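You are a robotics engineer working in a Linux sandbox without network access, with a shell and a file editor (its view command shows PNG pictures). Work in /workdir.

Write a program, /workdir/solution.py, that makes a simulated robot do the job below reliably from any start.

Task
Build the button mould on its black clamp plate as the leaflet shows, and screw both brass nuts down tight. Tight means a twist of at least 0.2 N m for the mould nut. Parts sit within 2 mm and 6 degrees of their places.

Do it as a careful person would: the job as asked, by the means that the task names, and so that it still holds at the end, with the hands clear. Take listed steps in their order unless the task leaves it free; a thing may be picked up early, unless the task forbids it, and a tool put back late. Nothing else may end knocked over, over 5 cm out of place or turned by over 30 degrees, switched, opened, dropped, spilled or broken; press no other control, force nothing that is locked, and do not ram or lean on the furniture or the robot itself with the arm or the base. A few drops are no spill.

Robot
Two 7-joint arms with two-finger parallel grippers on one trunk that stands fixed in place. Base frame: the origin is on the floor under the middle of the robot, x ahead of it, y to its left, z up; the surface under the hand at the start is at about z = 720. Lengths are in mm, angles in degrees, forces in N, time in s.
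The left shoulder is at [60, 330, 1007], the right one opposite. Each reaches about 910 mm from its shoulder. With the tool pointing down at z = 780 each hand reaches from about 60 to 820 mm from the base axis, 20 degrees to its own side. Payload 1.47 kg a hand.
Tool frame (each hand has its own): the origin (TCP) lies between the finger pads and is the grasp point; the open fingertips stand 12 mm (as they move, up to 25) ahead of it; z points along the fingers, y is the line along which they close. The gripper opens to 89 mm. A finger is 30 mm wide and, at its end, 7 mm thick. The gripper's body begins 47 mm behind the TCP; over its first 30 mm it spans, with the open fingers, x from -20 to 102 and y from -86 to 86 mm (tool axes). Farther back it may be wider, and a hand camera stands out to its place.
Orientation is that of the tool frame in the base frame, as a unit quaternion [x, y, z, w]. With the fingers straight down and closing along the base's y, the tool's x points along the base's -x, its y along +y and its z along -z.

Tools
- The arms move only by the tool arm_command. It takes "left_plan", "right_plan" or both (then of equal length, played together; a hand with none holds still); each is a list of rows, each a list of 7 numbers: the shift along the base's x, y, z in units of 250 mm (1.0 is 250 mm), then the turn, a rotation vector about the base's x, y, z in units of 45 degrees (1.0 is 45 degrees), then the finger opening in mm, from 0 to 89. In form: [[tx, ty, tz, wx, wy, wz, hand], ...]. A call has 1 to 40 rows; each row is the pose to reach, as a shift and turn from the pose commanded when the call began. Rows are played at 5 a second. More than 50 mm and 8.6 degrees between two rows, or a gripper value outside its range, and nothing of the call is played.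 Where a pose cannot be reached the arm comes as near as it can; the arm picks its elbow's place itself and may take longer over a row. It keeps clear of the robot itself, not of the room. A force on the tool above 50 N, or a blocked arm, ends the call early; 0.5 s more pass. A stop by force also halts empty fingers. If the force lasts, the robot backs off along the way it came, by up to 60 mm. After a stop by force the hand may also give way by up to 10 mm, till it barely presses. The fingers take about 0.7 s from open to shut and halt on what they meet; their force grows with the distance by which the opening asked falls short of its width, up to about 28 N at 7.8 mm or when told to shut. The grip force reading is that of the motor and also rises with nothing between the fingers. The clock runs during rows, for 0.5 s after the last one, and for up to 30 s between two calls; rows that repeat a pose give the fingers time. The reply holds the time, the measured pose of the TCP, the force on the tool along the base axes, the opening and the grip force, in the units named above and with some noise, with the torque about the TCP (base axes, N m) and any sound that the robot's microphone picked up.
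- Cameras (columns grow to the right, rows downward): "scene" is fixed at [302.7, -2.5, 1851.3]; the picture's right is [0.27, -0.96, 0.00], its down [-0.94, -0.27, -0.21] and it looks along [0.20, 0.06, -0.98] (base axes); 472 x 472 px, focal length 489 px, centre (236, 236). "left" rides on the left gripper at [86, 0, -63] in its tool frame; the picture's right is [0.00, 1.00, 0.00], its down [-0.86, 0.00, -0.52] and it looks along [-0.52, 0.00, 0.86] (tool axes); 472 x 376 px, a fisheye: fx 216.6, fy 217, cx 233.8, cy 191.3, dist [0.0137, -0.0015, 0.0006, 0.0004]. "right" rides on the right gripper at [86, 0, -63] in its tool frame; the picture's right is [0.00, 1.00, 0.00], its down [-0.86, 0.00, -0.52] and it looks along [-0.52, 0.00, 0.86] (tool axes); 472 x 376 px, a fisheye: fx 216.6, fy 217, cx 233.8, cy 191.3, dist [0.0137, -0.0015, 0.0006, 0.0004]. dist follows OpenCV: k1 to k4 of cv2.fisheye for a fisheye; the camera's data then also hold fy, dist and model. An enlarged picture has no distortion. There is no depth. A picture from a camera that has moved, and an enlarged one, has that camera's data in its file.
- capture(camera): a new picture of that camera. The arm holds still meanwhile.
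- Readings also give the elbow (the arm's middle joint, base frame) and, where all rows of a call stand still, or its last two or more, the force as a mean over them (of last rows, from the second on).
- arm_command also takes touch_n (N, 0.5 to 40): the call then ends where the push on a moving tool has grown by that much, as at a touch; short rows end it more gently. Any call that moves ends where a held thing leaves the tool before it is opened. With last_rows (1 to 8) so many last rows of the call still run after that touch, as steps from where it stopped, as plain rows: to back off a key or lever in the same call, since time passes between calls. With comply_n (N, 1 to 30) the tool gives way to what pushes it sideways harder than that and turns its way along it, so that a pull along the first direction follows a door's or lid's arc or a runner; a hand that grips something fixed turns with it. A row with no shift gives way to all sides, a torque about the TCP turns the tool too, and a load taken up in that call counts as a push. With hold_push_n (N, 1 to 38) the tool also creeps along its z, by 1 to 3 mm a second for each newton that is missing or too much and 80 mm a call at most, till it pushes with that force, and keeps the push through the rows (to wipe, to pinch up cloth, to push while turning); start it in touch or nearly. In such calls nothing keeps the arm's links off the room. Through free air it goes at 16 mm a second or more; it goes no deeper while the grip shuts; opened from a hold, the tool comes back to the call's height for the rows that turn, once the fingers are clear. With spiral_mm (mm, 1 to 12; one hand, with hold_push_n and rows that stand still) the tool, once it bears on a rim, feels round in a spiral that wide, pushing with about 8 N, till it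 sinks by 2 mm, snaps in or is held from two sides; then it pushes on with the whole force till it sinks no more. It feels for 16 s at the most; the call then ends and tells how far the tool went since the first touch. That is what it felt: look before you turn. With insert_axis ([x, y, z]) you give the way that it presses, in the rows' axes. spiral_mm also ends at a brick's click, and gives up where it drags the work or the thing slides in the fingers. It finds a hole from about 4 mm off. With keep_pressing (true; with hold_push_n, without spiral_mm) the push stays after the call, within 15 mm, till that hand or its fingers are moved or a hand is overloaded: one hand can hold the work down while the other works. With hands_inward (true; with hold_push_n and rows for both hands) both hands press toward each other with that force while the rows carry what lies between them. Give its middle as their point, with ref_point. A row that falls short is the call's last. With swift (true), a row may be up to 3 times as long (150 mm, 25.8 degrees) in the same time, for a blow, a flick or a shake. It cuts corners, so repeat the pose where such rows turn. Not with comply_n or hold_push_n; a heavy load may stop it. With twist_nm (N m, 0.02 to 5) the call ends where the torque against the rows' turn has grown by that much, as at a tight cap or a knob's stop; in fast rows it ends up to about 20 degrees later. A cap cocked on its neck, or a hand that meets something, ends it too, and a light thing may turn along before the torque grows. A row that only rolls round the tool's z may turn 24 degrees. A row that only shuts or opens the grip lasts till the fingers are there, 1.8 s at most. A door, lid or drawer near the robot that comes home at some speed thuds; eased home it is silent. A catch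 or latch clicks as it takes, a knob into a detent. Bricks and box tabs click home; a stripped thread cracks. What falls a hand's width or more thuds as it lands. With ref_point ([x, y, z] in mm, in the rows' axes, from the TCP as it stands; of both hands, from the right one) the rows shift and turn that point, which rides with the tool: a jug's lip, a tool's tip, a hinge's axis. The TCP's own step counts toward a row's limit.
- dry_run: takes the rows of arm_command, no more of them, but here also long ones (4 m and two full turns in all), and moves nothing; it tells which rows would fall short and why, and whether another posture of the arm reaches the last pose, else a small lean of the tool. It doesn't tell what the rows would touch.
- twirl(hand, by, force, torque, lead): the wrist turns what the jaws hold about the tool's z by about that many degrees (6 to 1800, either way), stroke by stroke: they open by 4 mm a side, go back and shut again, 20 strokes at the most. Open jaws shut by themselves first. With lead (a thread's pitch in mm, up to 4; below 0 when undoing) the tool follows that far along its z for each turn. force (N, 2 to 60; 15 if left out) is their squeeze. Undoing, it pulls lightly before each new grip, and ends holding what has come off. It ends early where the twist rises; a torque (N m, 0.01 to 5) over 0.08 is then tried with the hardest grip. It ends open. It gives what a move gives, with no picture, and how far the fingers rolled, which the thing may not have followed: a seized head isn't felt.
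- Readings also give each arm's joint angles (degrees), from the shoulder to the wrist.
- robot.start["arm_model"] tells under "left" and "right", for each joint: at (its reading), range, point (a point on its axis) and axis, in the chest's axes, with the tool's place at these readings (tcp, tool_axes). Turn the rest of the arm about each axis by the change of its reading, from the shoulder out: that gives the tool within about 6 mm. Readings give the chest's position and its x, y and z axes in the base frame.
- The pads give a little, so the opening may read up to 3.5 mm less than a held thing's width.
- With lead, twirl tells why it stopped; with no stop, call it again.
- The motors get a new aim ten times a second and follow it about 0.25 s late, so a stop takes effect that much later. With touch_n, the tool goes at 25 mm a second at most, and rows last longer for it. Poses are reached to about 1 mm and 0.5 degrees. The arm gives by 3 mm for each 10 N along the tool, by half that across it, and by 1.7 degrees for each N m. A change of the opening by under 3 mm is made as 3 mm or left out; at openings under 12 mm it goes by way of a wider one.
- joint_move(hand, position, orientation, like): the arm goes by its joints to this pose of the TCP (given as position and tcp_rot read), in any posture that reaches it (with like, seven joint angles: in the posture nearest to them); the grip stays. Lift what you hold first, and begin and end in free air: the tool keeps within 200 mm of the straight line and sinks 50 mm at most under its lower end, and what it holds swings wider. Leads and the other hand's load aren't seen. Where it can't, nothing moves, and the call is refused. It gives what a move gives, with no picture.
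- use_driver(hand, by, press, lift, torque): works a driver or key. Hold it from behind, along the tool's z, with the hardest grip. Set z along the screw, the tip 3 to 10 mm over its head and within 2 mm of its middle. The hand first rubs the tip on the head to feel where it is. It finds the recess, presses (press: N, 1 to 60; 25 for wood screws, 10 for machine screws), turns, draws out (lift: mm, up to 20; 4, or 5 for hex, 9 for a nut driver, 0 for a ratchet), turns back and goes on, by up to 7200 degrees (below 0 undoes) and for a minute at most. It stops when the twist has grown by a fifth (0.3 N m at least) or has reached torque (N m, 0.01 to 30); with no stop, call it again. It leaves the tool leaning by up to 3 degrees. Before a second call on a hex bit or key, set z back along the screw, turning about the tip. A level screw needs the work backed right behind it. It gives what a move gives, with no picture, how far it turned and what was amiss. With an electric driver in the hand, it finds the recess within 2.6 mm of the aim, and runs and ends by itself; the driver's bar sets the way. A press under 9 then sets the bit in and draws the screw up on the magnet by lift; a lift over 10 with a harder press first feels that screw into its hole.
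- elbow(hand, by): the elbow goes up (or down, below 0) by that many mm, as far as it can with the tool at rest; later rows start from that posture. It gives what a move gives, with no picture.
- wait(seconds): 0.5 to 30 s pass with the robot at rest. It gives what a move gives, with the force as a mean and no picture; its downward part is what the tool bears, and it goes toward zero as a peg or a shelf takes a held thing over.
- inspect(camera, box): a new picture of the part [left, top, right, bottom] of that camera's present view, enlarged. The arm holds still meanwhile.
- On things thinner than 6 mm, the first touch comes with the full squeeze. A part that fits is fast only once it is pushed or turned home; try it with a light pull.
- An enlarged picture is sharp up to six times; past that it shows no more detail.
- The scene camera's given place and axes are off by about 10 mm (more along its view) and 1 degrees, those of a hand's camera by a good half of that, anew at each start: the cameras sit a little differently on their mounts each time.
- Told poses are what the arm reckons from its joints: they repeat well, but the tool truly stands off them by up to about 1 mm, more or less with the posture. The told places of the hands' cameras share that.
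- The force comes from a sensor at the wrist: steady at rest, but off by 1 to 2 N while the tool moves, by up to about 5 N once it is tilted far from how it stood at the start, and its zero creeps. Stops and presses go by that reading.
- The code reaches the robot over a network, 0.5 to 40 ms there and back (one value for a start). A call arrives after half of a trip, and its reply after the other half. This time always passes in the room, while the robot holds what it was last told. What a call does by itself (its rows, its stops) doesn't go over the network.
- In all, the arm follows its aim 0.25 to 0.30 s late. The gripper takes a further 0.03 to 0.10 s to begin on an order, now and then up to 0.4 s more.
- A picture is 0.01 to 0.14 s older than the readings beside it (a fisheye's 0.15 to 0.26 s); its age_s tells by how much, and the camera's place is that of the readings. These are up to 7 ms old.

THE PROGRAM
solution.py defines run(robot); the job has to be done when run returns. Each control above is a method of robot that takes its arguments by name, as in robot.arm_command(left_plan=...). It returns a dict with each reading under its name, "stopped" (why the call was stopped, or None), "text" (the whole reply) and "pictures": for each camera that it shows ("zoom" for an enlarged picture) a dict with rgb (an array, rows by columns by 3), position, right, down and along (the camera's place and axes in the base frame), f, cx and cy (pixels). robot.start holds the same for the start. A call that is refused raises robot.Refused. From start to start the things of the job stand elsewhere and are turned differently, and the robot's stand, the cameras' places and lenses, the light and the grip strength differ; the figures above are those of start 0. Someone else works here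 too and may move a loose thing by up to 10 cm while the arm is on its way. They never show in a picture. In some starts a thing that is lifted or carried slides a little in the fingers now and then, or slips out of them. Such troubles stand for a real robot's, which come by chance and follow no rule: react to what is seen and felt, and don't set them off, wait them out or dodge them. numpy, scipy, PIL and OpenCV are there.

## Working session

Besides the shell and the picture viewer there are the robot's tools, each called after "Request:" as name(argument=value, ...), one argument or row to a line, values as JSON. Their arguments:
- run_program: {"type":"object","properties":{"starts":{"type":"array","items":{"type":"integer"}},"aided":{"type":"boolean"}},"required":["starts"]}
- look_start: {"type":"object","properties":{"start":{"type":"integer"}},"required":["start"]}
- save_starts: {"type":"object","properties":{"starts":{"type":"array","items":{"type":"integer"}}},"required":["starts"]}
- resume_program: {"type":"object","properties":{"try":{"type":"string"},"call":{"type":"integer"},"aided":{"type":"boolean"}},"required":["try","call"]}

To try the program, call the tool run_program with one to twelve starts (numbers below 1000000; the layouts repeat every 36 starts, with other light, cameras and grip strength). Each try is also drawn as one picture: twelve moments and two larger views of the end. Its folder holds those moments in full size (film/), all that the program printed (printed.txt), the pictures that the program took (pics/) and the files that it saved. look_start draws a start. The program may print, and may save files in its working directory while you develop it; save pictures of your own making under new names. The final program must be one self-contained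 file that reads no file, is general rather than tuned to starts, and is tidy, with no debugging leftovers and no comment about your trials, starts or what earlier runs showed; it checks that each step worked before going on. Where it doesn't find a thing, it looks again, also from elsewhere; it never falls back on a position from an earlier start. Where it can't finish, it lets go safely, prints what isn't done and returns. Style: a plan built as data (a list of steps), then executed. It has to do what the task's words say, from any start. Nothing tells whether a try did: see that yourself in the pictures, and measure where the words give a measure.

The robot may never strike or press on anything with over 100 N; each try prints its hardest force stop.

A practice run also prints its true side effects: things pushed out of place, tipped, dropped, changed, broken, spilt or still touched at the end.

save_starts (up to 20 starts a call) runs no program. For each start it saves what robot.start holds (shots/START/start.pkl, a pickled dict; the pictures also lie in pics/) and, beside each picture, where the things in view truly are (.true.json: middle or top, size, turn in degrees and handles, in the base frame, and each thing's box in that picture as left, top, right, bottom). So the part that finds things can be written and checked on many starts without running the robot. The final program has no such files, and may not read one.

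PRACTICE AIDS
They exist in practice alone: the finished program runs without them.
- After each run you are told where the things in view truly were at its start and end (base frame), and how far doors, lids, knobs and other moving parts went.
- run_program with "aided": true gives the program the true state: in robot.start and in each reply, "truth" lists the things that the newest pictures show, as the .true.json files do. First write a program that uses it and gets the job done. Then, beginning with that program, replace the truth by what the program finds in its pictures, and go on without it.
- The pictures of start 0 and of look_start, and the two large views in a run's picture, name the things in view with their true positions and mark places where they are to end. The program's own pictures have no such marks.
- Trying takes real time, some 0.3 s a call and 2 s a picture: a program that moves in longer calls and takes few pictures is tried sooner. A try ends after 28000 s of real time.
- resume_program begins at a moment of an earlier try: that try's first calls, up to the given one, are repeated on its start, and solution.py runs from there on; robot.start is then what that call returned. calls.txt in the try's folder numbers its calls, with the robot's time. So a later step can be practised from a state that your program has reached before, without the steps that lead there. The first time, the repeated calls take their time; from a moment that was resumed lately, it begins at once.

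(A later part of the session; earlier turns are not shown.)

```bash
cd /workdir; cat src/c_arm.py src/d_vision.py
```

```text
# -------------------------------------------------------------------------------------- arms

CAMERA = pose((86, 0, -63.4), np.array([[0, 1, 0], [-.8559, 0, -.5171], [-.5171, 0, .8559]]).T)
UPPER_AND_FOREARM, WRIST_OFFSET, WRIST_TO_TCP, WRIST_RADIUS = 648.8, 76.0, 247.0, 75.0
TRAVEL_Z = 875.0     # the empty fingers clear the studs
CARRY_Z = 842.0      # and so does the foot of a carried part
HAND_SKIN = hand(89).skin()[::7]


class Arm:
    """One arm with its gripper and camera. Poses are those of the tool, as the arm tells them."""

    def __init__(self, robot, side):
        self.robot, self.side = robot, side
        self.sign = 1 if side == 'left' else -1
        start = robot.start
        self.shoulder = np.add(start['chest position'], start['arm_model'][side]['point'][0])
        self.lens = start['pictures'][side]
        self.home = pose(self.shoulder * [1, 1, 0] + [400, self.sign * 130, 980], tool_axes(self.sign * 18))
        self.mount, self.table_chroma, self.balked = np.eye(4), None, False
        self.take(start)
        self.aim = self.tool
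        self.asked = self.opening

    def take(self, reply):
        def read(name):
            return np.array(reply[f'{self.side}_{name}'], float)
        self.tool = pose(read('position'), Rotation.from_quat(read('tcp_rot')).as_matrix())
        self.force, self.moment = read('force'), read('moment')
        self.opening, self.joints = float(read('opening')), read('joint angles')
        return reply

    def bearing(self, tool):
        return heading(tool[:3, 3] - WRIST_TO_TCP * tool[:3, 2] - self.shoulder)

    def roll(self, tool):
        """How far the last joint stands from the middle of its range."""
        return wrap(heading(tool[:3, 0]) - self.bearing(tool))

    def wrist(self, tool):
        roll = np.radians(self.roll(tool))
        return carry(tool, (-WRIST_OFFSET * np.cos(roll), -WRIST_OFFSET * np.sin(roll), -WRIST_TO_TCP))

    def spare_reach(self, tool):
        out = tool[:3, 3] - WRIST_TO_TCP * tool[:3, 2] - self.shoulder
        along = out @ tool[:3, 2]
        return UPPER_AND_FOREARM - np.hypot(norm(out - along * tool[:3, 2]) - WRIST_OFFSET, along)

    def play(self, poses, opening=None, **options):
        """One call through these poses; returns why it ended early, or None."""
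        if opening is not None:
            self.asked = float(np.clip(opening, 0, 89))
        rows = []
        for target in poses:
            turn = Rotation.from_matrix(target[:3, :3] @ self.aim[:3, :3].T).as_rotvec(degrees=True)
            rows.append([*((target[:3, 3] - self.aim[:3, 3]) / 250), *(turn / 45), self.asked])
        reply = self.take(self.robot.arm_command(**{f'{self.side}_plan': rows}, **options))
        if reply['stopped']:
            way = [blend(start, end, part) for start, end in zip((self.aim, *poses), poses)
                   for part in np.linspace(0, 1, 5 + int(2 * norm(end - start)))]
            self.aim = min(way, key=lambda point: norm((point - self.tool)[:3] * (60, 60, 60, 1)))
        else:
            self.aim = poses[-1]
        return reply['stopped']

    def line(self, start, end, step, turn=8.0):
        """Poses from start to end; the yaw goes the way that the last joint can."""
        def numbers(tool):
            yaw, roll = heading(tool[:3, 0]), self.roll(tool)
            if abs(roll) > 165 and abs(wrap(roll - self.joints[6])) < 25:
                roll = self.joints[6]
            yaw += 360 * round((self.bearing(tool) + roll - yaw) / 360)
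            plain = tool_axes(yaw, lean_of(tool))
            return np.r_[tool[:3, 3], yaw, lean_of(tool), untwist(pose(axes=plain.T @ tool[:3, :3]))[3:]]
        a, b = numbers(start), numbers(end)
        count = int(max(1, np.ceil(norm((b - a)[:3]) / step), np.ceil(norm((b - a)[3:]) / turn)))
        return [pose(v[:3], tool_axes(*v[3:5])) @ twist([0, 0, 0, *v[5:]])
                for v in np.linspace(a, b, count + 1)[1:]]

    def go(self, *waypoints, step=45.0, opening=None, rest=1, **options):
        """Straight lines through the waypoints; returns why it ended early, or None."""
        poses = []
        for start, end in zip((self.aim, *waypoints), waypoints):
            poses += self.line(start, end, step)
        poses += [poses[-1]] * rest
        while poses:
            turns = [norm(untwist(inv(self.aim) @ target)[3:]) for target in poses[:40]]
            count = next((i for i, turn in enumerate(turns) if turn > 165), len(turns))
            stopped = self.play(poses[:count], opening, **options)
            if stopped:
                return stopped
            poses = poses[count:]
        return None

    def move(self, *waypoints, **options):
        """Like go, but it has to arrive."""
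        for way in (waypoints, waypoints[-1:]):
            stopped = self.go(*way, **options)
            miss = untwist(inv(way[-1]) @ self.tool)
            if stopped:
                break
            if norm(miss[:3]) < 2.5 and norm(miss[3:]) < 2:
                self.aim = blend(self.aim, self.tool, 0.25)
                return
            log('    MISS', miss, self.force)  #DEV
            self.aim = self.tool
        self.balked = not stopped
        raise Trouble(f'the {self.side} hand did not get there ({stopped or "out of reach"})')

    def press(self, force, rows=2, **options):
        """Pushes straight down with a steady force; returns why it ended early, or None."""
        plan = {f'{self.side}_plan': [[0, 0, 0, 0, 0, 0, self.asked]] * rows}
        reply = self.take(self.robot.arm_command(**plan, hold_push_n=force, insert_axis=[0, 0, -1], **options))
        self.aim = raised(self.aim, self.tool[2, 3] - self.aim[2, 3])
        return reply['stopped']

    def fingers(self, opening):
        self.play([self.aim] * 2, opening)

    def rest(self):
        self.take(self.robot.wait(seconds=0.5))
        return self

    def twisted(self, elbow=90):
        """Whether the arm has balked, its elbow has swung out by more than that, or its wrist has turned over."""
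        return self.balked or abs(self.joints[2]) > elbow or abs(self.joints[4]) > 90

    def straighten(self):
        """Goes home by the joints, into the posture with the elbow up."""
        self.go(raised(self.aim, max(0, self.home[2, 3] - self.aim[2, 3])))
        if self.tool[2, 3] < TRAVEL_Z - 5:
            raise Trouble(f'the {self.side} arm is stuck')
        self.take(self.robot.joint_move(
            hand=self.side, position=list(self.home[:3, 3]),
            orientation=list(Rotation.from_matrix(self.home[:3, :3]).as_quat()), like=[-18, 0, 0, 120, 0, 60, 0]))
        self.aim, self.balked = self.tool, False

    def camera(self):
        return self.tool @ CAMERA @ self.mount

    def look(self, points):
        """An enlarged picture that holds these points, as far as the lens shows them."""
        seen = carry(inv(self.camera()), points)
        flat = np.clip(seen[:, :2] / np.maximum(seen[:, 2:], 1), (-1.5, -1.15), (1.5, 1.0))
        low, high = flat.min(0), flat.max(0)
        half = np.maximum((high - low) / 2, 0.17)
        corners = (low + high) / 2 + half * np.array([[-1, -1], [1, -1], [-1, 1], [1, 1]])
        radius = np.maximum(norm(corners, axis=1, keepdims=True), 1e-6)
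        lens = self.lens
        u, v = (corners * np.arctan(radius) / radius * lens['f'] + (lens['cx'], lens['cy'])).T
        rows, columns = lens['rgb'].shape[:2]
        box = np.clip([max(u[0], u[2]), max(v[0], v[1]), min(u[1], u[3]), min(v[2], v[3])],
                      0, [columns, rows] * 2)
        reply = self.robot.inspect(camera=self.side, box=[float(edge) for edge in box])
        return View(reply['pictures']['zoom'], self)


def overhead(point, height, yaw, lean):
    """The tool pose that puts the camera that high over a point."""
    axes = tool_axes(yaw, lean)
    return pose(np.add(point, (0, 0, height)) - axes @ CAMERA[:3, 3], axes)


def square(point, half):
    return np.add(point, [(a * half, b * half, 0) for a in (-1, 1) for b in (-1, 1)])


def grown(points, by):
    return np.vstack([points + way * by for way in (*np.eye(3), *-np.eye(3))])


# ------------------------------------------------------------------------------------ vision

OPPONENTS = np.array([[.577, .577, .577], [1.06, -1.06, 0], [.5, .5, -1]], np.float32)
CLEAR_EDGE = 0.06


class View:
    """An enlarged picture from a hand's camera."""

    def __init__(self, picture, arm):
        left, _, right = np.linalg.svd(np.array([picture[k] for k in ('right', 'down', 'along')]).T)
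        self.tool = pose(arm.tool[:3, 3], left @ right @ CAMERA[:3, :3].T)
        self.told, self.arm = self.tool @ CAMERA, arm
        self.fingers = Shape(solids=hand(arm.opening).moved(self.tool).solids[6:-1])
        self.focal, self.centre = picture['f'], np.array([picture['cx'], picture['cy']]) - 0.5
        self.rgb = picture['rgb']
        self.size, self.known_edges = np.array(self.rgb.shape[1::-1]), np.zeros((*self.rgb.shape[:2], 2), np.float32)

    @property
    def camera(self):
        return self.told @ self.arm.mount

    def smooth(self):
        return cv2.GaussianBlur(self.rgb.astype(np.float32), (0, 0), 0.8)

    def pixels(self, points):
        """Where points, given in the camera's frame, fall."""
        return self.centre + self.focal * points[..., :2] / np.maximum(points[..., 2:], 1)

    def shows(self, points, border=3):
        pixels = self.pixels(carry(inv(self.camera), points))
        return ((pixels > border) & (pixels < self.size - 1 - border)).all(-1)

    def clear(self, points, hiding):
        """Which of these points are in the picture with nothing before them."""
        clear = self.shows(points)
        clear[clear] = ~(self.fingers + hiding).hides(self.camera[:3, 3], points[clear], 0.7)
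        return clear

    def discount(self, shape):
        """From now on, the edges of what is known to be there count for nothing else."""
        edges = Shape(shape.edges[self.shows(shape.edges[:, 0])], shape.solids).visible(self.camera[:3, 3])
        ends = carry(inv(self.camera), edges[:, :1] + edges[:, 1:] * [[-1.2], [1.2]])
        for (start, end), depth in zip(self.pixels(ends), ends[:, 0, 2]):
            way = (end - start) / max(norm(end - start), 1e-9)
            cv2.line(self.known_edges, *np.rint([start, end]).astype(int).tolist(), (way[1], -way[0]),
                     int(np.clip(2 * self.focal / depth, 1, 30)))

    def exposes(self, thing, hiding):
        """Whether most of what the fingers leave to be seen of a thing is not hidden otherwise."""
        points = thing.shape.visible(self.camera[:3, 3])[:, 0]
        return self.clear(points, hiding).sum() > max(15, 0.5 * self.clear(points, Shape()).sum())


def sample(image, pixels):
    pixels = pixels.astype(np.float32)
    return cv2.remap(image, pixels[..., 0], pixels[..., 1], cv2.INTER_LINEAR, borderMode=cv2.BORDER_REPLICATE)


def nearest_edges(image, pixels, normals, radius):
    """For each pixel, how far along its normal the best edge lies, and that edge's contrast."""
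    step = max(1.0, radius / 8)
    count = int(np.ceil(radius / step))
    offsets = np.arange(-count - 2, count + 3) * step
    line = pixels[:, None] + offsets[:, None] * normals[:, None]
    along = normals[:, None, ::-1] * (1, -1)
    profile = np.mean([sample(image, line + aside * along) for aside in (-2, 0, 2)], axis=0)
    slope = norm((profile[:, 2:] - profile[:, :-2]) @ OPPONENTS.T, axis=2)
    before, here, after = slope[:, :-2], slope[:, 1:-1], slope[:, 2:]
    peaks = np.where((here >= before) & (here > after), here / (profile[:, 2:-2].mean(2) + 30), 0)
    best = (np.arange(len(pixels)), (np.sqrt(peaks) * np.exp(-(offsets[2:-2] / radius) ** 2)).argmax(1))
    bend = np.minimum(before[best] - 2 * here[best] + after[best], -1e-9)
    nudge = np.clip((before[best] - after[best]) / bend / 2, -0.5, 0.5)
    return offsets[2:-2][best[1]] + nudge * step, peaks[best]


class Match:
    """The edges of a shape that one view shows, and where the picture has them."""

    def __init__(self, view, image, shape, seen, radius, hiding):
        edges = shape.visible(inv(seen)[:3, 3])
        edges = edges[view.clear(carry(view.camera @ seen, edges[:, 0]), hiding)]
        self.view, self.points, self.ways = view, edges[:, 0], edges[:, 1]
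        local = carry(seen, self.points)
        pixels = view.pixels(local)
        along = view.pixels(carry(seen, self.points + 0.1 * edges[:, 1])) - pixels
        self.normals = along[:, ::-1] * (1, -1) / np.maximum(norm(along, axis=1, keepdims=True), 1e-9)
        self.found, self.contrast, self.scale = pixels, np.zeros(0), 1.0
        if len(edges):
            self.scale = view.focal / np.median(local[:, 2])
            offsets, self.contrast = nearest_edges(image, pixels, self.normals, max(2.0, radius * self.scale))
            self.found = pixels + offsets[:, None] * self.normals
            self.contrast *= np.abs((sample(view.known_edges, self.found[None])[0] * self.normals).sum(1)) < 0.93

    def misses(self, seen):
        """In mm, across each edge."""
        return ((self.view.pixels(carry(seen, self.points)) - self.found) * self.normals).sum(1) / self.scale


def adjust(views, shape, seen_by, spread, radius, hiding=Shape()):
    """Finds the numbers x for which the shape, posed by seen_by(x) in each view's camera frame,
    lies on the pictures' edges; spread tells how far each may be from 0. Gives x and the share
    of the edges that were met."""
    spread = np.array(spread, float)
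    free = np.flatnonzero(spread)
    images = [view.smooth() for view in views]
    x = np.zeros(len(spread))
    for reach in np.geomspace(radius, 0.9, 3 + int(radius)):
        matches = [Match(view, image, shape, seen, reach, hiding)
                   for view, image, seen in zip(views, images, seen_by(x))]
        contrast = np.concatenate([match.contrast for match in matches])
        if len(contrast) < 12:
            return x, 0.0

        def misses(numbers):
            return np.concatenate([match.misses(seen) for match, seen in zip(matches, seen_by(numbers))])
        miss = misses(x)
        slopes = np.array([misses(x + 0.01 * np.eye(len(x))[i]) - miss for i in free]).T / 0.01
        change = np.zeros(len(free))
        for _ in range(4):
            weight = np.minimum(contrast / 0.2, 1) ** 2 / (1 + ((miss + slopes @ change) / (reach / 4)) ** 2)
            weighed = slopes.T * weight / (0.7 * reach) ** 2
            change = -np.linalg.solve(weighed @ slopes + np.diag(spread[free] ** -2),
                                      weighed @ miss + x[free] / spread[free] ** 2)
        x[free] += change
    return x, float(np.mean((np.abs(misses(x)) < 0.6) & (contrast > CLEAR_EDGE)))


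def fit(views, shape, guess, spread, radius, hiding=Shape()):
    """The shape's pose near the guess, and the share of its edges that were met."""
    x, share = adjust(views, shape, lambda x: [inv(view.camera) @ guess @ twist(x) for view in views],
                      spread, radius, hiding)
    return guess @ twist(x), share


def as_seen(view, thing, hiding):
    """A thing's edges toward this view, moved to just where the picture has them, in its own frame."""
    seen = inv(view.camera) @ thing.pose
    match = Match(view, view.smooth(), thing.kind.shape, seen, 0.9, hiding)
    points = carry(seen, match.points)
    points[:, :2] = (match.found - view.centre) / view.focal * points[:, 2:]
    shown = np.stack([carry(inv(seen), points), match.ways], 1)[match.contrast > CLEAR_EDGE]
    rest = thing.kind.shape.visible(inv(seen)[:3, 3])
    return Shape(np.vstack([shown, rest[~view.clear(carry(thing.pose, rest[:, 0]), hiding)]]))


def chroma(rgb):
    """Red over green and green over blue; shadow leaves them as they are."""
    return -np.diff(np.log(rgb + 6.0), axis=-1)


def likeness(rgb, colour, table):
    """From 0 to 1: how well pixels show a colour, which is told against the table's. Glare half counts."""
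    colour, seen = np.array(colour, np.float32), chroma(rgb) - table.astype(np.float32)
    like = np.exp(-((seen - colour) ** 2).sum(-1) / max(0.55 * norm(colour), 0.12) ** 2)
    return np.maximum(like, np.clip((rgb.max(-1) - 235) / 20, 0, 0.6))


def ground_map(views, grid, colour):
    """For each point of a level grid: its edge, as a vector at twice the edge's angle, and its
    likeness to a colour, both as means over the views."""
    total = np.zeros((*grid.shape[:2], 4), np.float32)
    for view in views:
        shown = 8 * np.argwhere(view.shows(grid[::8, ::8]))
        if not len(shown):
            continue
        patch = tuple(slice(max(0, low - 8), high + 8) for low, high in zip(shown.min(0), shown.max(0)))
        pixels = view.pixels(carry(inv(view.camera), grid[patch]))
        flat = sample(view.smooth(), pixels)
        by_x, by_y = np.gradient(flat @ OPPONENTS.T, axis=(0, 1))
        edge = ((by_x + 1j * by_y) ** 2).sum(2) / (flat.mean(2) + 30) ** 2
        edge *= (1 - 0.6 * norm(sample(view.known_edges, pixels), axis=2)) / (np.abs(edge) + CLEAR_EDGE ** 2)
        layers = edge.real, edge.imag, likeness(flat, colour, view.arm.table_chroma), np.ones(edge.shape)
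        total[patch] += np.dstack(layers) * view.shows(grid[patch])[..., None]
    return total[..., :3] / np.maximum(total[..., 3:], 1)


def sightings(views, kind, low, high, yaws=None, floor=TABLE):
    """The likeliest poses of a kind of thing between two corners, with their scores."""
    yaws = kind.yaws() if yaws is None else yaws
    face, edges = kind.face.edges, kind.shape.visible(np.array([0, 0, 5000.]))
    edges = edges[np.abs(edges[:, 0, 2] - kind.level) < 4]
    size = norm(np.vstack([edges, face])[:, 0, :2], axis=1).max()
    cell = 1 + int(size > 31) + int(size > 90)
    half = int(size / cell) + 2
    cells = (np.subtract(high, low) // cell).astype(int) + 2 * half
    x, y = np.mgrid[:cells[0] * cell, :cells[1] * cell] + np.reshape(low, (2, 1, 1)) - half * cell - (cell - 1) / 2
    ground = ground_map(views, np.dstack([x, y, np.full(x.shape, floor + kind.level)]), kind.colour)
    layers = cv2.split(cv2.resize(ground, tuple(cells[::-1]), interpolation=cv2.INTER_AREA))

    def mean_over(layer, points, weights):
        pattern = np.zeros((2 * half + 1,) * 2, np.float32)
        np.add.at(pattern, tuple(np.rint(points[:, :2] / cell + half).astype(int).T), weights / len(points))
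        return cv2.filter2D(layer, -1, pattern)[half:-half, half:-half]
    best, turned = np.zeros((2, *(cells - 2 * half)), np.float32)
    for yaw in yaws:
        turn = upright(0, 0, 0, yaw)
        points, ways = carry(turn, edges[:, 0]), carry(turn, edges[:, 1])
        wanted = -(ways[:, 0] + 1j * ways[:, 1]) ** 2
        score = ((mean_over(layers[0], points, wanted.real) + mean_over(layers[1], points, wanted.imag))
                 * mean_over(layers[2], carry(turn, face[:, 0]), 1.0))
        turned[score > best], best = yaw, np.maximum(score, best)
    peaks = np.argwhere((best >= cv2.dilate(best, np.ones((9, 9)))) & (best > 0.03))
    return [(float(best[peak]), Thing(kind, upright(*(low + cell * np.array(peak)), floor, turned[peak])))
            for peak in sorted(map(tuple, peaks), key=best.__getitem__, reverse=True)[:80]]


def settle(views, thing, radius=3.0, hiding=Shape(), unseen=0.0):
    """Slides a thing on its support to where the views show it; gives the share of edges met."""
    points, spread = thing.shape.edges[::3, 0], [radius, radius, 0, 0, 0, thing.kind.yaw_step * bool(thing.kind.symmetry)]
    steps, shares, weights = [], [], []
    for view in views:
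        shown = view.clear(points, hiding).mean()
        if shown > 0.2:
            found, share = fit([view], thing.kind.shape, thing.pose, spread, radius, hiding)
            steps.append(untwist(inv(thing.pose) @ found))
            shares.append(share)
            weights.append(share ** 4 * shown ** 2 + 1e-9)
    if not steps:
        return unseen
    thing.pose = thing.pose @ twist(np.average(steps, 0, weights))
    return float(np.mean(shares))


def pin_down(view, thing, radius, hiding):
    """Settles a thing from several starts, so that no neighbouring edge is taken for its own."""
    for reach in (radius, 1.0):
        tries = [Thing(thing.kind, pose(shift) @ thing.pose) for shift in (np.zeros(3), *square(np.zeros(3), 0.7 * reach))]
        shares = [settle([view], other, reach, hiding) for other in tries]
        best = np.argmax(shares + np.array([0.02, 0, 0, 0, 0]))
        thing.pose = tries[best].pose
    return shares[best]


def polish(views, thing, spread, hiding):
    """Fits a thing to several views at once, anew from round its best pose while that meets more edges."""
    def tried(step):
        place, share = fit(views, thing.kind.shape, thing.pose @ twist(step), spread, 2, hiding)
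        moved = Thing(thing.kind, place)
        sunk = moved.shape.skin()[:, 2].min() < TABLE - 2 or (apart and moved.overlaps(hiding, 2.5))
        return (thing.pose, 0.0) if sunk else (place, share)
    steps, apart = np.diag(spread)[np.flatnonzero(spread)], not thing.overlaps(hiding, 2.5)
    thing.pose, best = tried(np.zeros(6))
    for _ in range(3):
        place, share = max(map(tried, (*steps, *-steps)), key=lambda result: result[1])
        if share < best + 0.03:
            break
        thing.pose, best = place, share
    return best
```

```bash
cd /workdir; cat src/e_bench.py src/f_planner.py
```

```text
# ------------------------------------------------------------------------------------- bench

WHOLE_TABLE = np.array([[240, -580], [950, 580]])
BEHIND_LEAFLET = between((-235, -3, -10), (235, 400, 300))


def stations(shift):
    """The points over which the cameras look at the table."""
    return [np.array([x - shift, side * (y - shift)]) for side in (1, -1)
            for x, y in ((400, 410), (400, 140), (750, 140), (750, 410))]


def within(thing, low, high):
    return (low < thing.pose[:2, 3]).all() and (thing.pose[:2, 3] < high).all()


class Bench:
    """What stands where on the table, and the ways to find that out."""

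    def __init__(self, robot):
        self.arms, self.refused = [Arm(robot, side) for side in SIDES], robot.Refused
        self.clamp = {}             # the clamp plate's pose as each arm has it
        self.done = {}              # for each step that is done, the move that did it
        self.fixtures, self.loose, self.leaflet, self.rack = [], [], None, None
        self.move, self.grip = None, None       # what is under way
        self.failed, self.refuted = [], []      # poses of the tool and things that led to trouble

    @property
    def todo(self):
        return [step for step in PLAN if step not in self.done]

    @property
    def mould(self):
        """The clamp plate with the parts that are in, in its own frame."""
        return sum((step.kind.shape.moved(pose(step.seat)) for step in self.done), CLAMP.shape)

    def scenery(self, arm, but=None):
        return self.mould.moved(self.clamp[arm]) + together(
            thing for thing in self.fixtures + self.loose if thing is not but)

    def park(self, arm):
        try:
            self.fly(arm, arm.home)
            if not arm.twisted(elbow=50):
                return
        except Trouble as trouble:
            print(f'Going home by the joints: {trouble}.')
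        arm.straighten()

    def use(self, arm):
        """Clears the way for one arm."""
        for other in self.arms:
            if other is not arm or arm.twisted():
                self.park(other)
        return arm

    def pulled_back(self, arm, tool, spare=12):
        """This pose, or the nearest one toward the shoulder that is in reach and off the leaflet."""
        back = pose(np.append((arm.shoulder - tool[:3, 3])[:2], 0) / norm((arm.shoulder - tool[:3, 3])[:2]) * 8)
        for _ in range(40):
            if arm.spare_reach(tool) > spare and (
                    self.leaflet is None or self.leaflet.shape.distance(carry(tool, HAND_SKIN)).min() > spare):
                break
            tool = back @ tool
        return tool

    def fly(self, arm, target, height=TRAVEL_Z, **options):
        """Up, across and, ready to stop at a touch, down."""
        if norm(untwist(inv(arm.aim) @ target)) < 1:
            return
        up, over = (raised(tool, max(0, height - tool[2, 3])) for tool in (arm.aim, target))
        arm.move(*(self.pulled_back(arm, tool, 2) for tool in (up, *arm.line(up, over, 45))), **options)
        if height > target[2, 3]:
            arm.move(target, step=5, touch_n=8, rest=2)

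    def scan(self, point):
        """Four enlarged pictures from high over a point."""
        arm, point = self.use(self.arms[int(point[1] < 0)]), np.append(point[:2], TABLE)
        self.fly(arm, self.pulled_back(arm, overhead((max(point[0], 340), *point[1:]), 340, 0, 15)), opening=89)
        return [arm.look(square(corner, 125)) for corner in square(point, 80)]

    def survey(self, shift=0):
        views = [view for point in stations(shift) for view in self.scan(point)]
        for arm in self.arms:
            arm.table_chroma = np.median([chroma(view.rgb[::8, ::8]) for view in views if view.arm is arm], (0, 1, 2))
        return views

    def calibrate(self, arm, clamp):
        """Views of the clamp plate from all round tell how the camera sits on the hand."""
        self.use(arm)
        marks = CLAMP.shape.edges[::12, 0]
        seen = []

        def misses(x):
            return np.concatenate([x[:6] / [6, 6, 6, .7, .7, .7]] + [
                (carry(told @ twist(x[:6]) @ plate_pose, marks) - carry(upright(*x[6:8], yaw=x[8]), marks)).ravel() / 2
                for told, plate_pose in seen])
        x = np.r_[np.zeros(6), clamp[:2, 3], heading(clamp[:, 0])]
        for roll, lean, aside in ((-110, 0, 0), (-70, 15, 70), (-30, 30, -70), (0, 5, 70),
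                                  (30, 25, 70), (70, 10, -70), (110, 0, 0)):
            axes = tool_axes(heading(clamp[:3, 3] - arm.shoulder) + roll, lean)
            tool = pose(clamp[:3, 3] - axes @ carry(CAMERA, (aside, -55, 230)), axes)
            self.fly(arm, self.pulled_back(arm, raised(tool, max(0, TRAVEL_Z - tool[2, 3]))), rest=3)
            view = arm.look(grown(carry(clamp, marks), 15))
            guesses = sightings([view], CLAMP, x[6:8] - 30, x[6:8] + 30, x[8] + np.arange(-4.5, 5, 1.5))[:2]
            fits = [fit([view], CLAMP.shape, guess.pose, [5, 5, 12, 1, 1, 2], 9) for _, guess in guesses]
            found, share = max(fits, key=lambda result: result[1], default=(None, 0))
            if share > 0.6:
                seen.append((view.told, inv(view.camera) @ found))
                x = least_squares(misses, x, loss='soft_l1', f_scale=0.4).x
                arm.mount, clamp = twist(x[:6]), upright(*x[6:8], yaw=x[8])
        if len(seen) < 4:
            raise Trouble('the clamp plate was not seen clearly')
        self.clamp[arm] = clamp

    def find_fixtures(self, views):
        self.fixtures, self.leaflet = [], None
        for kind in (LEAFLET, RACK, STAND):
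            yaws = np.arange(-125, -55, 1.0) if kind is LEAFLET else None
            rated = []
            for score, thing in self.free(sightings(views, kind, *WHOLE_TABLE, yaws), 3):
                radius = 15 if kind is LEAFLET else 4
                near = [view for view in views if view.shows(thing.shape.edges[:, 0]).any()]
                thing.pose, share = fit(near, kind.shape, thing.pose, [radius, 4, 0, 0, 0, 1], radius)
                rated.append((score * (1 + share), thing))
            if not rated:
                raise Trouble(f'the {kind.name} was not found')
            self.fixtures.append(max(rated, key=lambda entry: entry[0])[1])
            self.leaflet = self.fixtures[0]
        self.rack = self.fixtures[1]

    def printed(self, thing):
        """Whether a sighting may be just a picture on the leaflet."""
        return self.leaflet is not None and BEHIND_LEAFLET.moved(self.leaflet.pose).distance([thing.middle])[0] < 0

    def free(self, seen, count, dropped=False):
        """The first sightings that do not lie in something known; dropped things may lean on it."""
        known, kept = self.scenery(self.arms[0]), []
        for score, thing in seen:
            if dropped and known.distance([thing.middle])[0] > 0:
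                thing.drop_onto(known)
            if not thing.overlaps(known, 4 if dropped else 1.5) and not self.printed(thing):
                kept.append((score, thing))
            if len(kept) == count:
                break
        return kept

    def missing(self, part):
        return sum(step.kind is part for step in self.todo) - sum(thing.kind.part is part for thing in self.loose)

    def flat_tops(self, low, high):
        """Where a dropped part may lie, between two corners: corners and height."""
        for solid in self.scenery(self.arms[0]).solids:
            skin = solid.skin()
            start, end = np.maximum(low, skin[:, :2].min(0)), np.minimum(high, skin[:, :2].max(0))
            if solid.half[:2].min() > 12.8 and solid.frame[2, 2] > 0.99 and (end - start).min() > 10:
                yield start, end, skin[:, 2].max()

    def candidates(self, part, views, low, high, dropped):
        """Sightings of a part between two corners, each with its score and its share of edges met."""
        seen, count = [], (3 if part.size > 20 else 5) * (1 + 2 * dropped)
        low, high = np.maximum(low, WHOLE_TABLE[0]), np.minimum(high, WHOLE_TABLE[1])
        if part is PIN:
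            pins = (Thing(PIN, self.rack.pose @ pose((x, 0, 4))) for x in (72, 24, -24, -72))
            seen += [(0.6, pin) for pin in pins if within(pin, low, high)]
        for kind in [kind for kind in (part, *FALLEN) if kind.part is part] if dropped else [part] * (part is not PIN):
            for start, end, floor in [(low, high, TABLE)] + dropped * list(self.flat_tops(low, high)):
                found = sightings(views, kind, start, end, floor=floor)
                if kind.symmetry == 360:    # its ends are easily mistaken for each other
                    found = [(score, Thing(kind, thing.pose @ upright(0, 0, 0, yaw)))
                             for score, thing in found for yaw in (0, 180)]
                seen += self.free(found, count if floor == TABLE else 4, dropped)
        return [(score, settle(views, thing, hiding=self.near(thing)), thing)
                for score, thing in seen if score > (0.08 if dropped else 0.2)]

    def ranked(self, candidates):
        def merit(score, share, thing):
            doubts = sum(other.kind.part is thing.kind.part and gap(other.pose, thing.pose) < 12 for other in self.refuted)
            return score * share ** 2 / 2 ** (2 * doubts + (thing.pose[2, 3] > TABLE + 6))
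        return sorted(candidates, key=lambda entry: -merit(*entry))

    def vacant(self, thing, within_mm=1.5):
        return not thing.overlaps(self.scenery(self.arms[0], thing.kind is PIN and self.rack), within_mm)

    def take_stock(self, views):
        """Finds the parts that stand on the table, the large first."""
        for large in (True, False):
            seen = [entry for part in PARTS if (part.size > 20) == large
                    for entry in self.candidates(part, views, *WHOLE_TABLE, False)]
            for score, share, thing in self.ranked(seen):
                if share > 0.42 and score * share > 0.18 and self.missing(thing.kind) and self.vacant(thing):
                    self.loose.append(thing)

    def look_closely(self, guess):
        """Two views from near give the likeliest way for a part to lie there, with score and share."""
        point, arm, views = guess.pose[:3, 3], self.use(self.arms[int(guess.pose[1, 3] < 0)]), []
        for aside in (-55, 55):
            tool = overhead((max(point[0], 330), point[1] + aside, point[2]), 215, 0, 10)
            self.fly(arm, self.pulled_back(arm, raised(tool, max(0, TRAVEL_Z - tool[2, 3]))), opening=89, rest=3)
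            views.append(arm.look(grown(guess.shape.edges[:, 0], 35)))
            views[-1].discount(self.scenery(arm))
        seen = self.ranked(self.candidates(guess.kind.part, views, point[:2] - 25, point[:2] + 25, True))
        rated = []
        for leaning in (0, 1):
            for score, _, start in seen[:4]:
                thing, kind = Thing(start.kind, start.pose), start.kind
                spread = [3, 3, 4 * leaning, 6 * leaning * (kind is kind.part), 6 * leaning,
                          1.7 * kind.yaw_step * bool(kind.symmetry)]
                share = polish(views, thing, spread, self.near(thing)) - 0.12 * leaning
                log('   close', thing.kind.name, round(score, 2), round(_, 2), round(share, 2), untwist(thing.pose)); show(views[0], f'close{leaning}{seen.index((score, _, start))}', (thing.kind.shape, thing.pose))  #DEV
                thing.pose = raised(thing.pose, max(0, TABLE - thing.shape.skin()[:, 2].min()))
                if self.vacant(thing, 2.6):
                    rated = self.ranked(rated + [(score, share, thing)])
            if rated and rated[0][1] > 0.75:
                break
        return rated[:1]

    def find(self, part, scans):
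        """Looks closely at the best sightings of a part, and believes the clear ones, or else the best one."""
        tried, doubtful = [], []
        seen = self.ranked([entry for scan in scans for entry in self.candidates(part, *scan, True)])
        log('  rated', [(t.kind.name, round(a, 2), round(b, 2), *np.round(untwist(t.pose)[[0, 1, 2, 5]]).astype(int).tolist()) for a, b, t in seen[:4]])  #DEV
        for _, share, guess in seen:
            if (self.missing(part) and len(tried) < 4 and share > 0.25 and self.vacant(guess, 3)
                    and all(gap(guess.pose, other.pose) > 18 for other in tried)):
                tried.append(guess)
                for score, share, thing in self.look_closely(guess):
                    if share > 0.58 and score > 0.15:
                        self.loose.append(thing)
                    elif share > 0.42 and score * share > 0.06:
                        doubtful.append((score, share, thing))
        for _, _, thing in self.ranked(doubtful)[:min(1, self.missing(part))]:
            self.loose.append(thing)
        self.refuted += [guess for guess in tried if all(gap(guess.pose, thing.pose) > 18 for thing in self.loose)]

    def search(self, points):
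        """Checks the loose parts round these points, and looks there for the missing ones."""
        scans = [(self.scan(point), point[:2] - 180, point[:2] + 180) for point in points]
        dump(self, scans)  #DEV
        every_view = [view for views, _, _ in scans for view in views]
        if settle(every_view, self.rack, unseen=1) < 0.3:
            self.loose = [thing for thing in self.loose if thing.kind is not PIN]
            self.find_fixtures(self.survey())
        for views, low, high in scans:
            self.loose = [thing for thing in self.loose if not within(thing, low, high)
                          or settle(views, thing, hiding=self.near(thing), unseen=1) > 0.45]
        for view in every_view:
            view.discount(self.scenery(view.arm))
        for part in sorted(filter(self.missing, PARTS), key=lambda part: -part.size):
            self.find(part, scans)

    def near(self, thing, arm=None):
        """What stands close enough to a thing to hide it or to be in the hand's way."""
        solids = self.scenery(arm or self.arms[0], thing).solids
        return Shape(solids=tuple(solid for solid in solids if solid.distance(thing.top[None])[0] < 170))

    def explore(self):
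        for shift in (0, 60, -40):
            views = self.survey(shift)
            seen = [entry for arm in self.arms for entry in
                    sightings([view for view in views if view.arm is arm], CLAMP, *WHOLE_TABLE)[:2]]
            for _, clamp in sorted(seen, key=lambda entry: -entry[0])[:1]:
                try:
                    for arm in self.arms[::-1]:
                        self.calibrate(arm, clamp.pose)
                    self.find_fixtures(views)
                    return self.take_stock(views)
                except Trouble as trouble:
                    print(f'Looking again: {trouble}.')
        raise Trouble('the clamp plate, the rack or the leaflet was not found')


# ----------------------------------------------------------------------------------- planner

PLAY = 9.0      # how much wider than a part the fingers stand before and after a grip
LEANS = (0, 10, 20, 30)
SHIFTS = (0, 6, -6, 12, -12, 20, -20, 28, -28, 36, -36)
SIGHT = drum(4, 10, 104).moved(CAMERA @ twist([0, 0, 0, -13, 0, 0]))      # from the camera to the fingertips
MIDDLE = upright(480, 0)        # where both hands work most easily
BACKHAND = -30  # the lean at which a fallen part is taken up
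HOLLOW = 4.0    # how much deeper the fingers may go where it leans on something


@dataclass(eq=False)
class Move:
    """A way for one hand to take a thing from its pose to a seat."""
    cost: float = np.inf
    arm: Arm = None
    thing: Thing = None
    start: np.ndarray = None    # the thing's pose, turned to suit the hand as far as its shape allows
    seat: np.ndarray = None
    hold: np.ndarray = None     # the tool's pose in the thing's frame
    width: float = 0            # between the fingers


def hold_at(kind, lean, shift, width):
    """The tool's pose in a part's frame, with the fingers' lowest corner at the height kind.tips."""
    axes = tool_axes(0, lean)
    return pose([shift, 0, kind.tips + 15 * abs(axes[2, 0])] - fingertip(width) * axes[:, 2], axes)


def bite(kind, hold, width):
    """How much of a part the pads take hold of; nothing if they meet it where it is wider."""
    def depth(points):
        local = carry(inv(hold), points)
        return np.minimum(15 - np.abs(local[:, 0]), fingertip(width) - local[:, 2])
    if kind.symmetry and not any(solid.drum for solid in kind.shape.solids):
        return kind.height - carry(hold, [(0, 0, fingertip(width))])[0, 2] + 15 * abs(hold[2, 0])
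    if width != kind.width:     # from end to end
        return 3 + depth(carry(kind.rest, [(0, 0, 0), (0, 0, width)])).min()
    length = 0
    for solid in kind.shape.solids:
        if abs(solid.half[1] - width / 2) < 1:
            axis = np.outer(np.arange(-solid.half[2], solid.half[2], 0.25), (0, 0, 1))
            length += 0.25 * (depth(carry(solid.frame, axis)) > (kind is not kind.part)).sum()
        elif solid.half[1] > width / 2 and depth(solid.skin()).max() > -1:
            return 0
    return length


def holds(kind, leans, reach=0.0):
    """Ways to hold a part: the cost, the tool's pose in the part's frame, and the width.
    With reach, the fingers may stand that much farther from its middle."""
    fallen = kind is not kind.part
    sides = [(0, kind.width)] + [(90, 26)] * (kind is RISER)
    if fallen and abs(kind.rest[2, 2]) < 0.1:
        sides += [(90, kind.part.height)]
    if kind.symmetry == 360:
        sides += [(yaw + 180, width) for yaw, width in sides]
    for (yaw, width), lean, shift, sunk in itertools.product(sides, leans, SHIFTS, (0, HOLLOW)[:1 + fallen]):
        hold = upright(0, 0, -sunk, yaw) @ hold_at(kind, lean, shift, width)
        long = kind.shape.edges[:, 0, yaw // 90 % 2].max() * bool(kind.symmetry)
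        length = bite(kind, hold, width) if abs(shift) <= max(6, 0.45 * long) + reach else 0
        if length > 4.3:
            yield abs(lean) / 8 + 4 * (lean < 0) + min(abs(shift) / 8, 3) ** 2 + 8 / (length - 3.7), hold, width


def strain(arm, tool, rise):
    """The cost of a pose for the arm, which also has to stand that much higher."""
    spare, roll = min(arm.spare_reach(tool), arm.spare_reach(raised(tool, rise))), abs(arm.roll(tool))
    lean = lean_of(tool)
    if spare < 4 or roll > (135 if lean < -5 else 95 if lean > 35 else 160) or (lean > 35 and spare > 430):
        return np.inf
    return (max(0, 35 - spare) / 8) ** 2 + (roll / 100) ** 4


def lowest_tip(tool, gripper):
    return carry(tool, Shape(solids=gripper.solids[6:12:5]).skin())[:, 2].min()


def crowding(arm, tool, gripper, cloud):
    """The cost of what stands close to the hand."""
    lowest = lowest_tip(tool, gripper)
    if lowest < TABLE + 0.5 or norm(cloud - arm.wrist(tool), axis=1).min() < WRIST_RADIUS + 10:
        return np.inf
    cloud = cloud[(cloud[:, 2] > lowest) & (norm(cloud[:, :2] - tool[:2, 3], axis=1) < 220)]
    local = carry(inv(tool), cloud)
    room = gripper.distance(local).min(initial=7)
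    if room < 1.7:
        return np.inf
    return (7 - room) ** 2 / 2 + 3 * (SIGHT.distance(local).min(initial=1) < 0)


def easiest(bench, arm, places, hold, width, cloud, rise):
    """Of these poses of a part, the one that suits a hold best, after its cost."""
    def rating(tool):
        return strain(arm, tool, rise) + 4 * sum(norm(untwist(inv(other) @ tool)) < 25 for other in bench.failed)
    gripper = hand(width + PLAY, width)
    best, choice = np.inf, None
    for cost, place in sorted(((rating(place @ hold), place) for place in places), key=lambda entry: entry[0]):
        if cost >= best:
            break
        cost += crowding(arm, place @ hold, gripper, cloud)
        if cost < best:
            best, choice = cost, place
    return best, choice


def best_move(bench, thing, ways, seats, rise=CARRY_Z - TABLE):
    """The easiest of these ways to hold a thing and take it to one of the poses that seats(arm) gives."""
    best, ways = Move(), sorted(ways, key=lambda way: way[0])
    for arm in bench.arms:
        cloud = bench.scenery(arm, thing).skin()
        for cost, hold, width in ways:
            if cost >= best.cost:
                break
            taking, start = easiest(bench, arm, thing.kind.alike(thing.pose), hold, width, cloud,
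                                    CARRY_Z - thing.pose[2, 3])
            if cost + taking < best.cost:
                giving, seat = easiest(bench, arm, seats(arm), hold, width, cloud, rise)
                if cost + taking + giving < best.cost:
                    best = Move(cost + taking + giving, arm, thing, start, seat, hold, width)
    return best


def cheapest(moves):
    return min(moves, key=lambda move: move.cost, default=Move())


def free_spots(bench, thing, count=4):
    """Poses on the table, in easy reach of both hands and well apart, that leave a thing most room."""
    kind = thing.kind
    spots = [upright(x, y, yaw=yaw) for x in range(340, 600, 15) for y in range(-240, 241, 15)
             for yaw in (np.arange(-60, 91, 30) if kind.symmetry else (0,))]
    outline = np.vstack([kind.shape.edges[::10, 0], [(0, side * (kind.width / 2 + 18), 0) for side in (-1, 0, 1)]])
    points = np.array([carry(spot, outline * (1, 1, 0) + (0, 0, 5)) for spot in spots])
    room = bench.scenery(bench.arms[0], thing).distance(points.reshape(-1, 3)).reshape(len(spots), -1).min(1)
    worth = np.minimum(room, 45) - np.array([gap(spot, MIDDLE) for spot in spots]) / 20
    chosen = []
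    for i in np.argsort(-worth):
        if room[i] > 4 and len(chosen) < count and all(gap(spots[i], spot) > 40 for spot in chosen):
            chosen.append(spots[i])
    return chosen


def best_fit(bench, thing, step):
    """The easiest way to take a part to its seat."""
    kind = step.kind
    ways = holds(kind, LEANS)
    if kind is NUT:     # the hand has to turn round the stud
        ways = [(8 * lean, hold_at(NUT, lean, 0, NUT.width), NUT.width) for lean in (0, 1.5, 3, 4.5)]
    return best_move(bench, thing, ways, lambda arm: kind.alike(bench.clamp[arm] @ pose(step.seat)),
                     CARRY_Z - TABLE - step.seat[2])


def best_shift(bench, thing):
    """The easiest way to put a thing where there is room round it."""
    spots = [place for spot in free_spots(bench, thing) for place in thing.kind.alike(spot)]
    if isinstance(thing.kind, Fallen):      # with its top toward the robot or to a side, for a backhand grip
        spots = [upright(*spot[:2, 3], TABLE + HOLLOW, yaw) for spot in spots for yaw in (-120, -90, -60, 60, 90, 120)]
    return best_move(bench, thing, holds(thing.kind, (*LEANS, 40, 50, -10, -20, -30), 24), lambda arm: spots)


def best_lift(bench, thing):
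    """The easiest way to stand a fallen part up."""
    kind = thing.kind
    hold, tilt = hold_at(kind, BACKHAND, kind.ahead, kind.width), twist([0, 0, 0, 0, -kind.lift, 0])
    lowest = min(carry(tilt, kind.shape.skin())[:, 2].min(), lowest_tip(tilt @ hold, hand(kind.width + PLAY)) - 1)
    spots = [place @ raised(tilt, -lowest) for spot in free_spots(bench, Thing(kind.part, thing.pose), 6)
             for place in PILLAR.alike(spot)]
    return best_move(bench, thing, [(0, hold, kind.width)], lambda arm: spots)


def pushing_poses(arm, thing, turn):
    """Poses in reach with the shut fingers just behind a thing that is to go along the turn's x."""
    skin, gripper = thing.shape.skin(), hand(0)
    for yaw, lean, aside in itertools.product((0, 90, 180, 270), (0, 25), (0, -9, 9)):
        axes = tool_axes(yaw, lean)
        tip = pose((*thing.middle[:2], skin[:, 2].min() + 2.5 + 15 * axes[2, 0])) @ turn
        tools = [tip @ pose((-back, aside, 0) - fingertip(0) * axes[:, 2], axes) for back in range(12, 200, 3)]
        if strain(arm, tools[0], 40) < np.inf:
            yield next(tool for tool in tools if gripper.distance(carry(inv(tool), skin)).min() > 2.5)


def best_push(bench, thing):
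    """The easiest way to push a thing, with shut fingers, to where it has more room."""
    best = Move()
    for arm in bench.arms:
        cloud = bench.scenery(arm, thing).skin()
        walls = cloud[cloud[:, 2] > thing.shape.skin()[:, 2].min() + 3]
        for turn in (upright(0, 0, 0, bearing) for bearing in range(0, 360, 15)):
            ways = [pose(by * turn[:3, 0]) for by in range(0, 61, 10)]
            rooms = np.array([thing.shape.moved(way).distance(walls).min() for way in ways])
            rooms = rooms[np.minimum.accumulate(rooms) > min(rooms[0], 0) - 1]
            for tool in pushing_poses(arm, thing, turn) if len(rooms) > 2 else ():
                effort = 0
                for count, (way, room) in enumerate(zip(ways, rooms)):
                    effort = max(effort, strain(arm, way @ tool, 40) + crowding(arm, way @ tool, hand(0), cloud))
                    cost = effort - min(room, 30) - 2 * count + gap(way @ thing.pose, MIDDLE) / 10
                    if effort == np.inf:
                        break
                    if count > 1 and cost < best.cost:
                        best = Move(cost, arm, thing, thing.pose, way @ thing.pose, inv(thing.pose) @ tool)
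    return best
```

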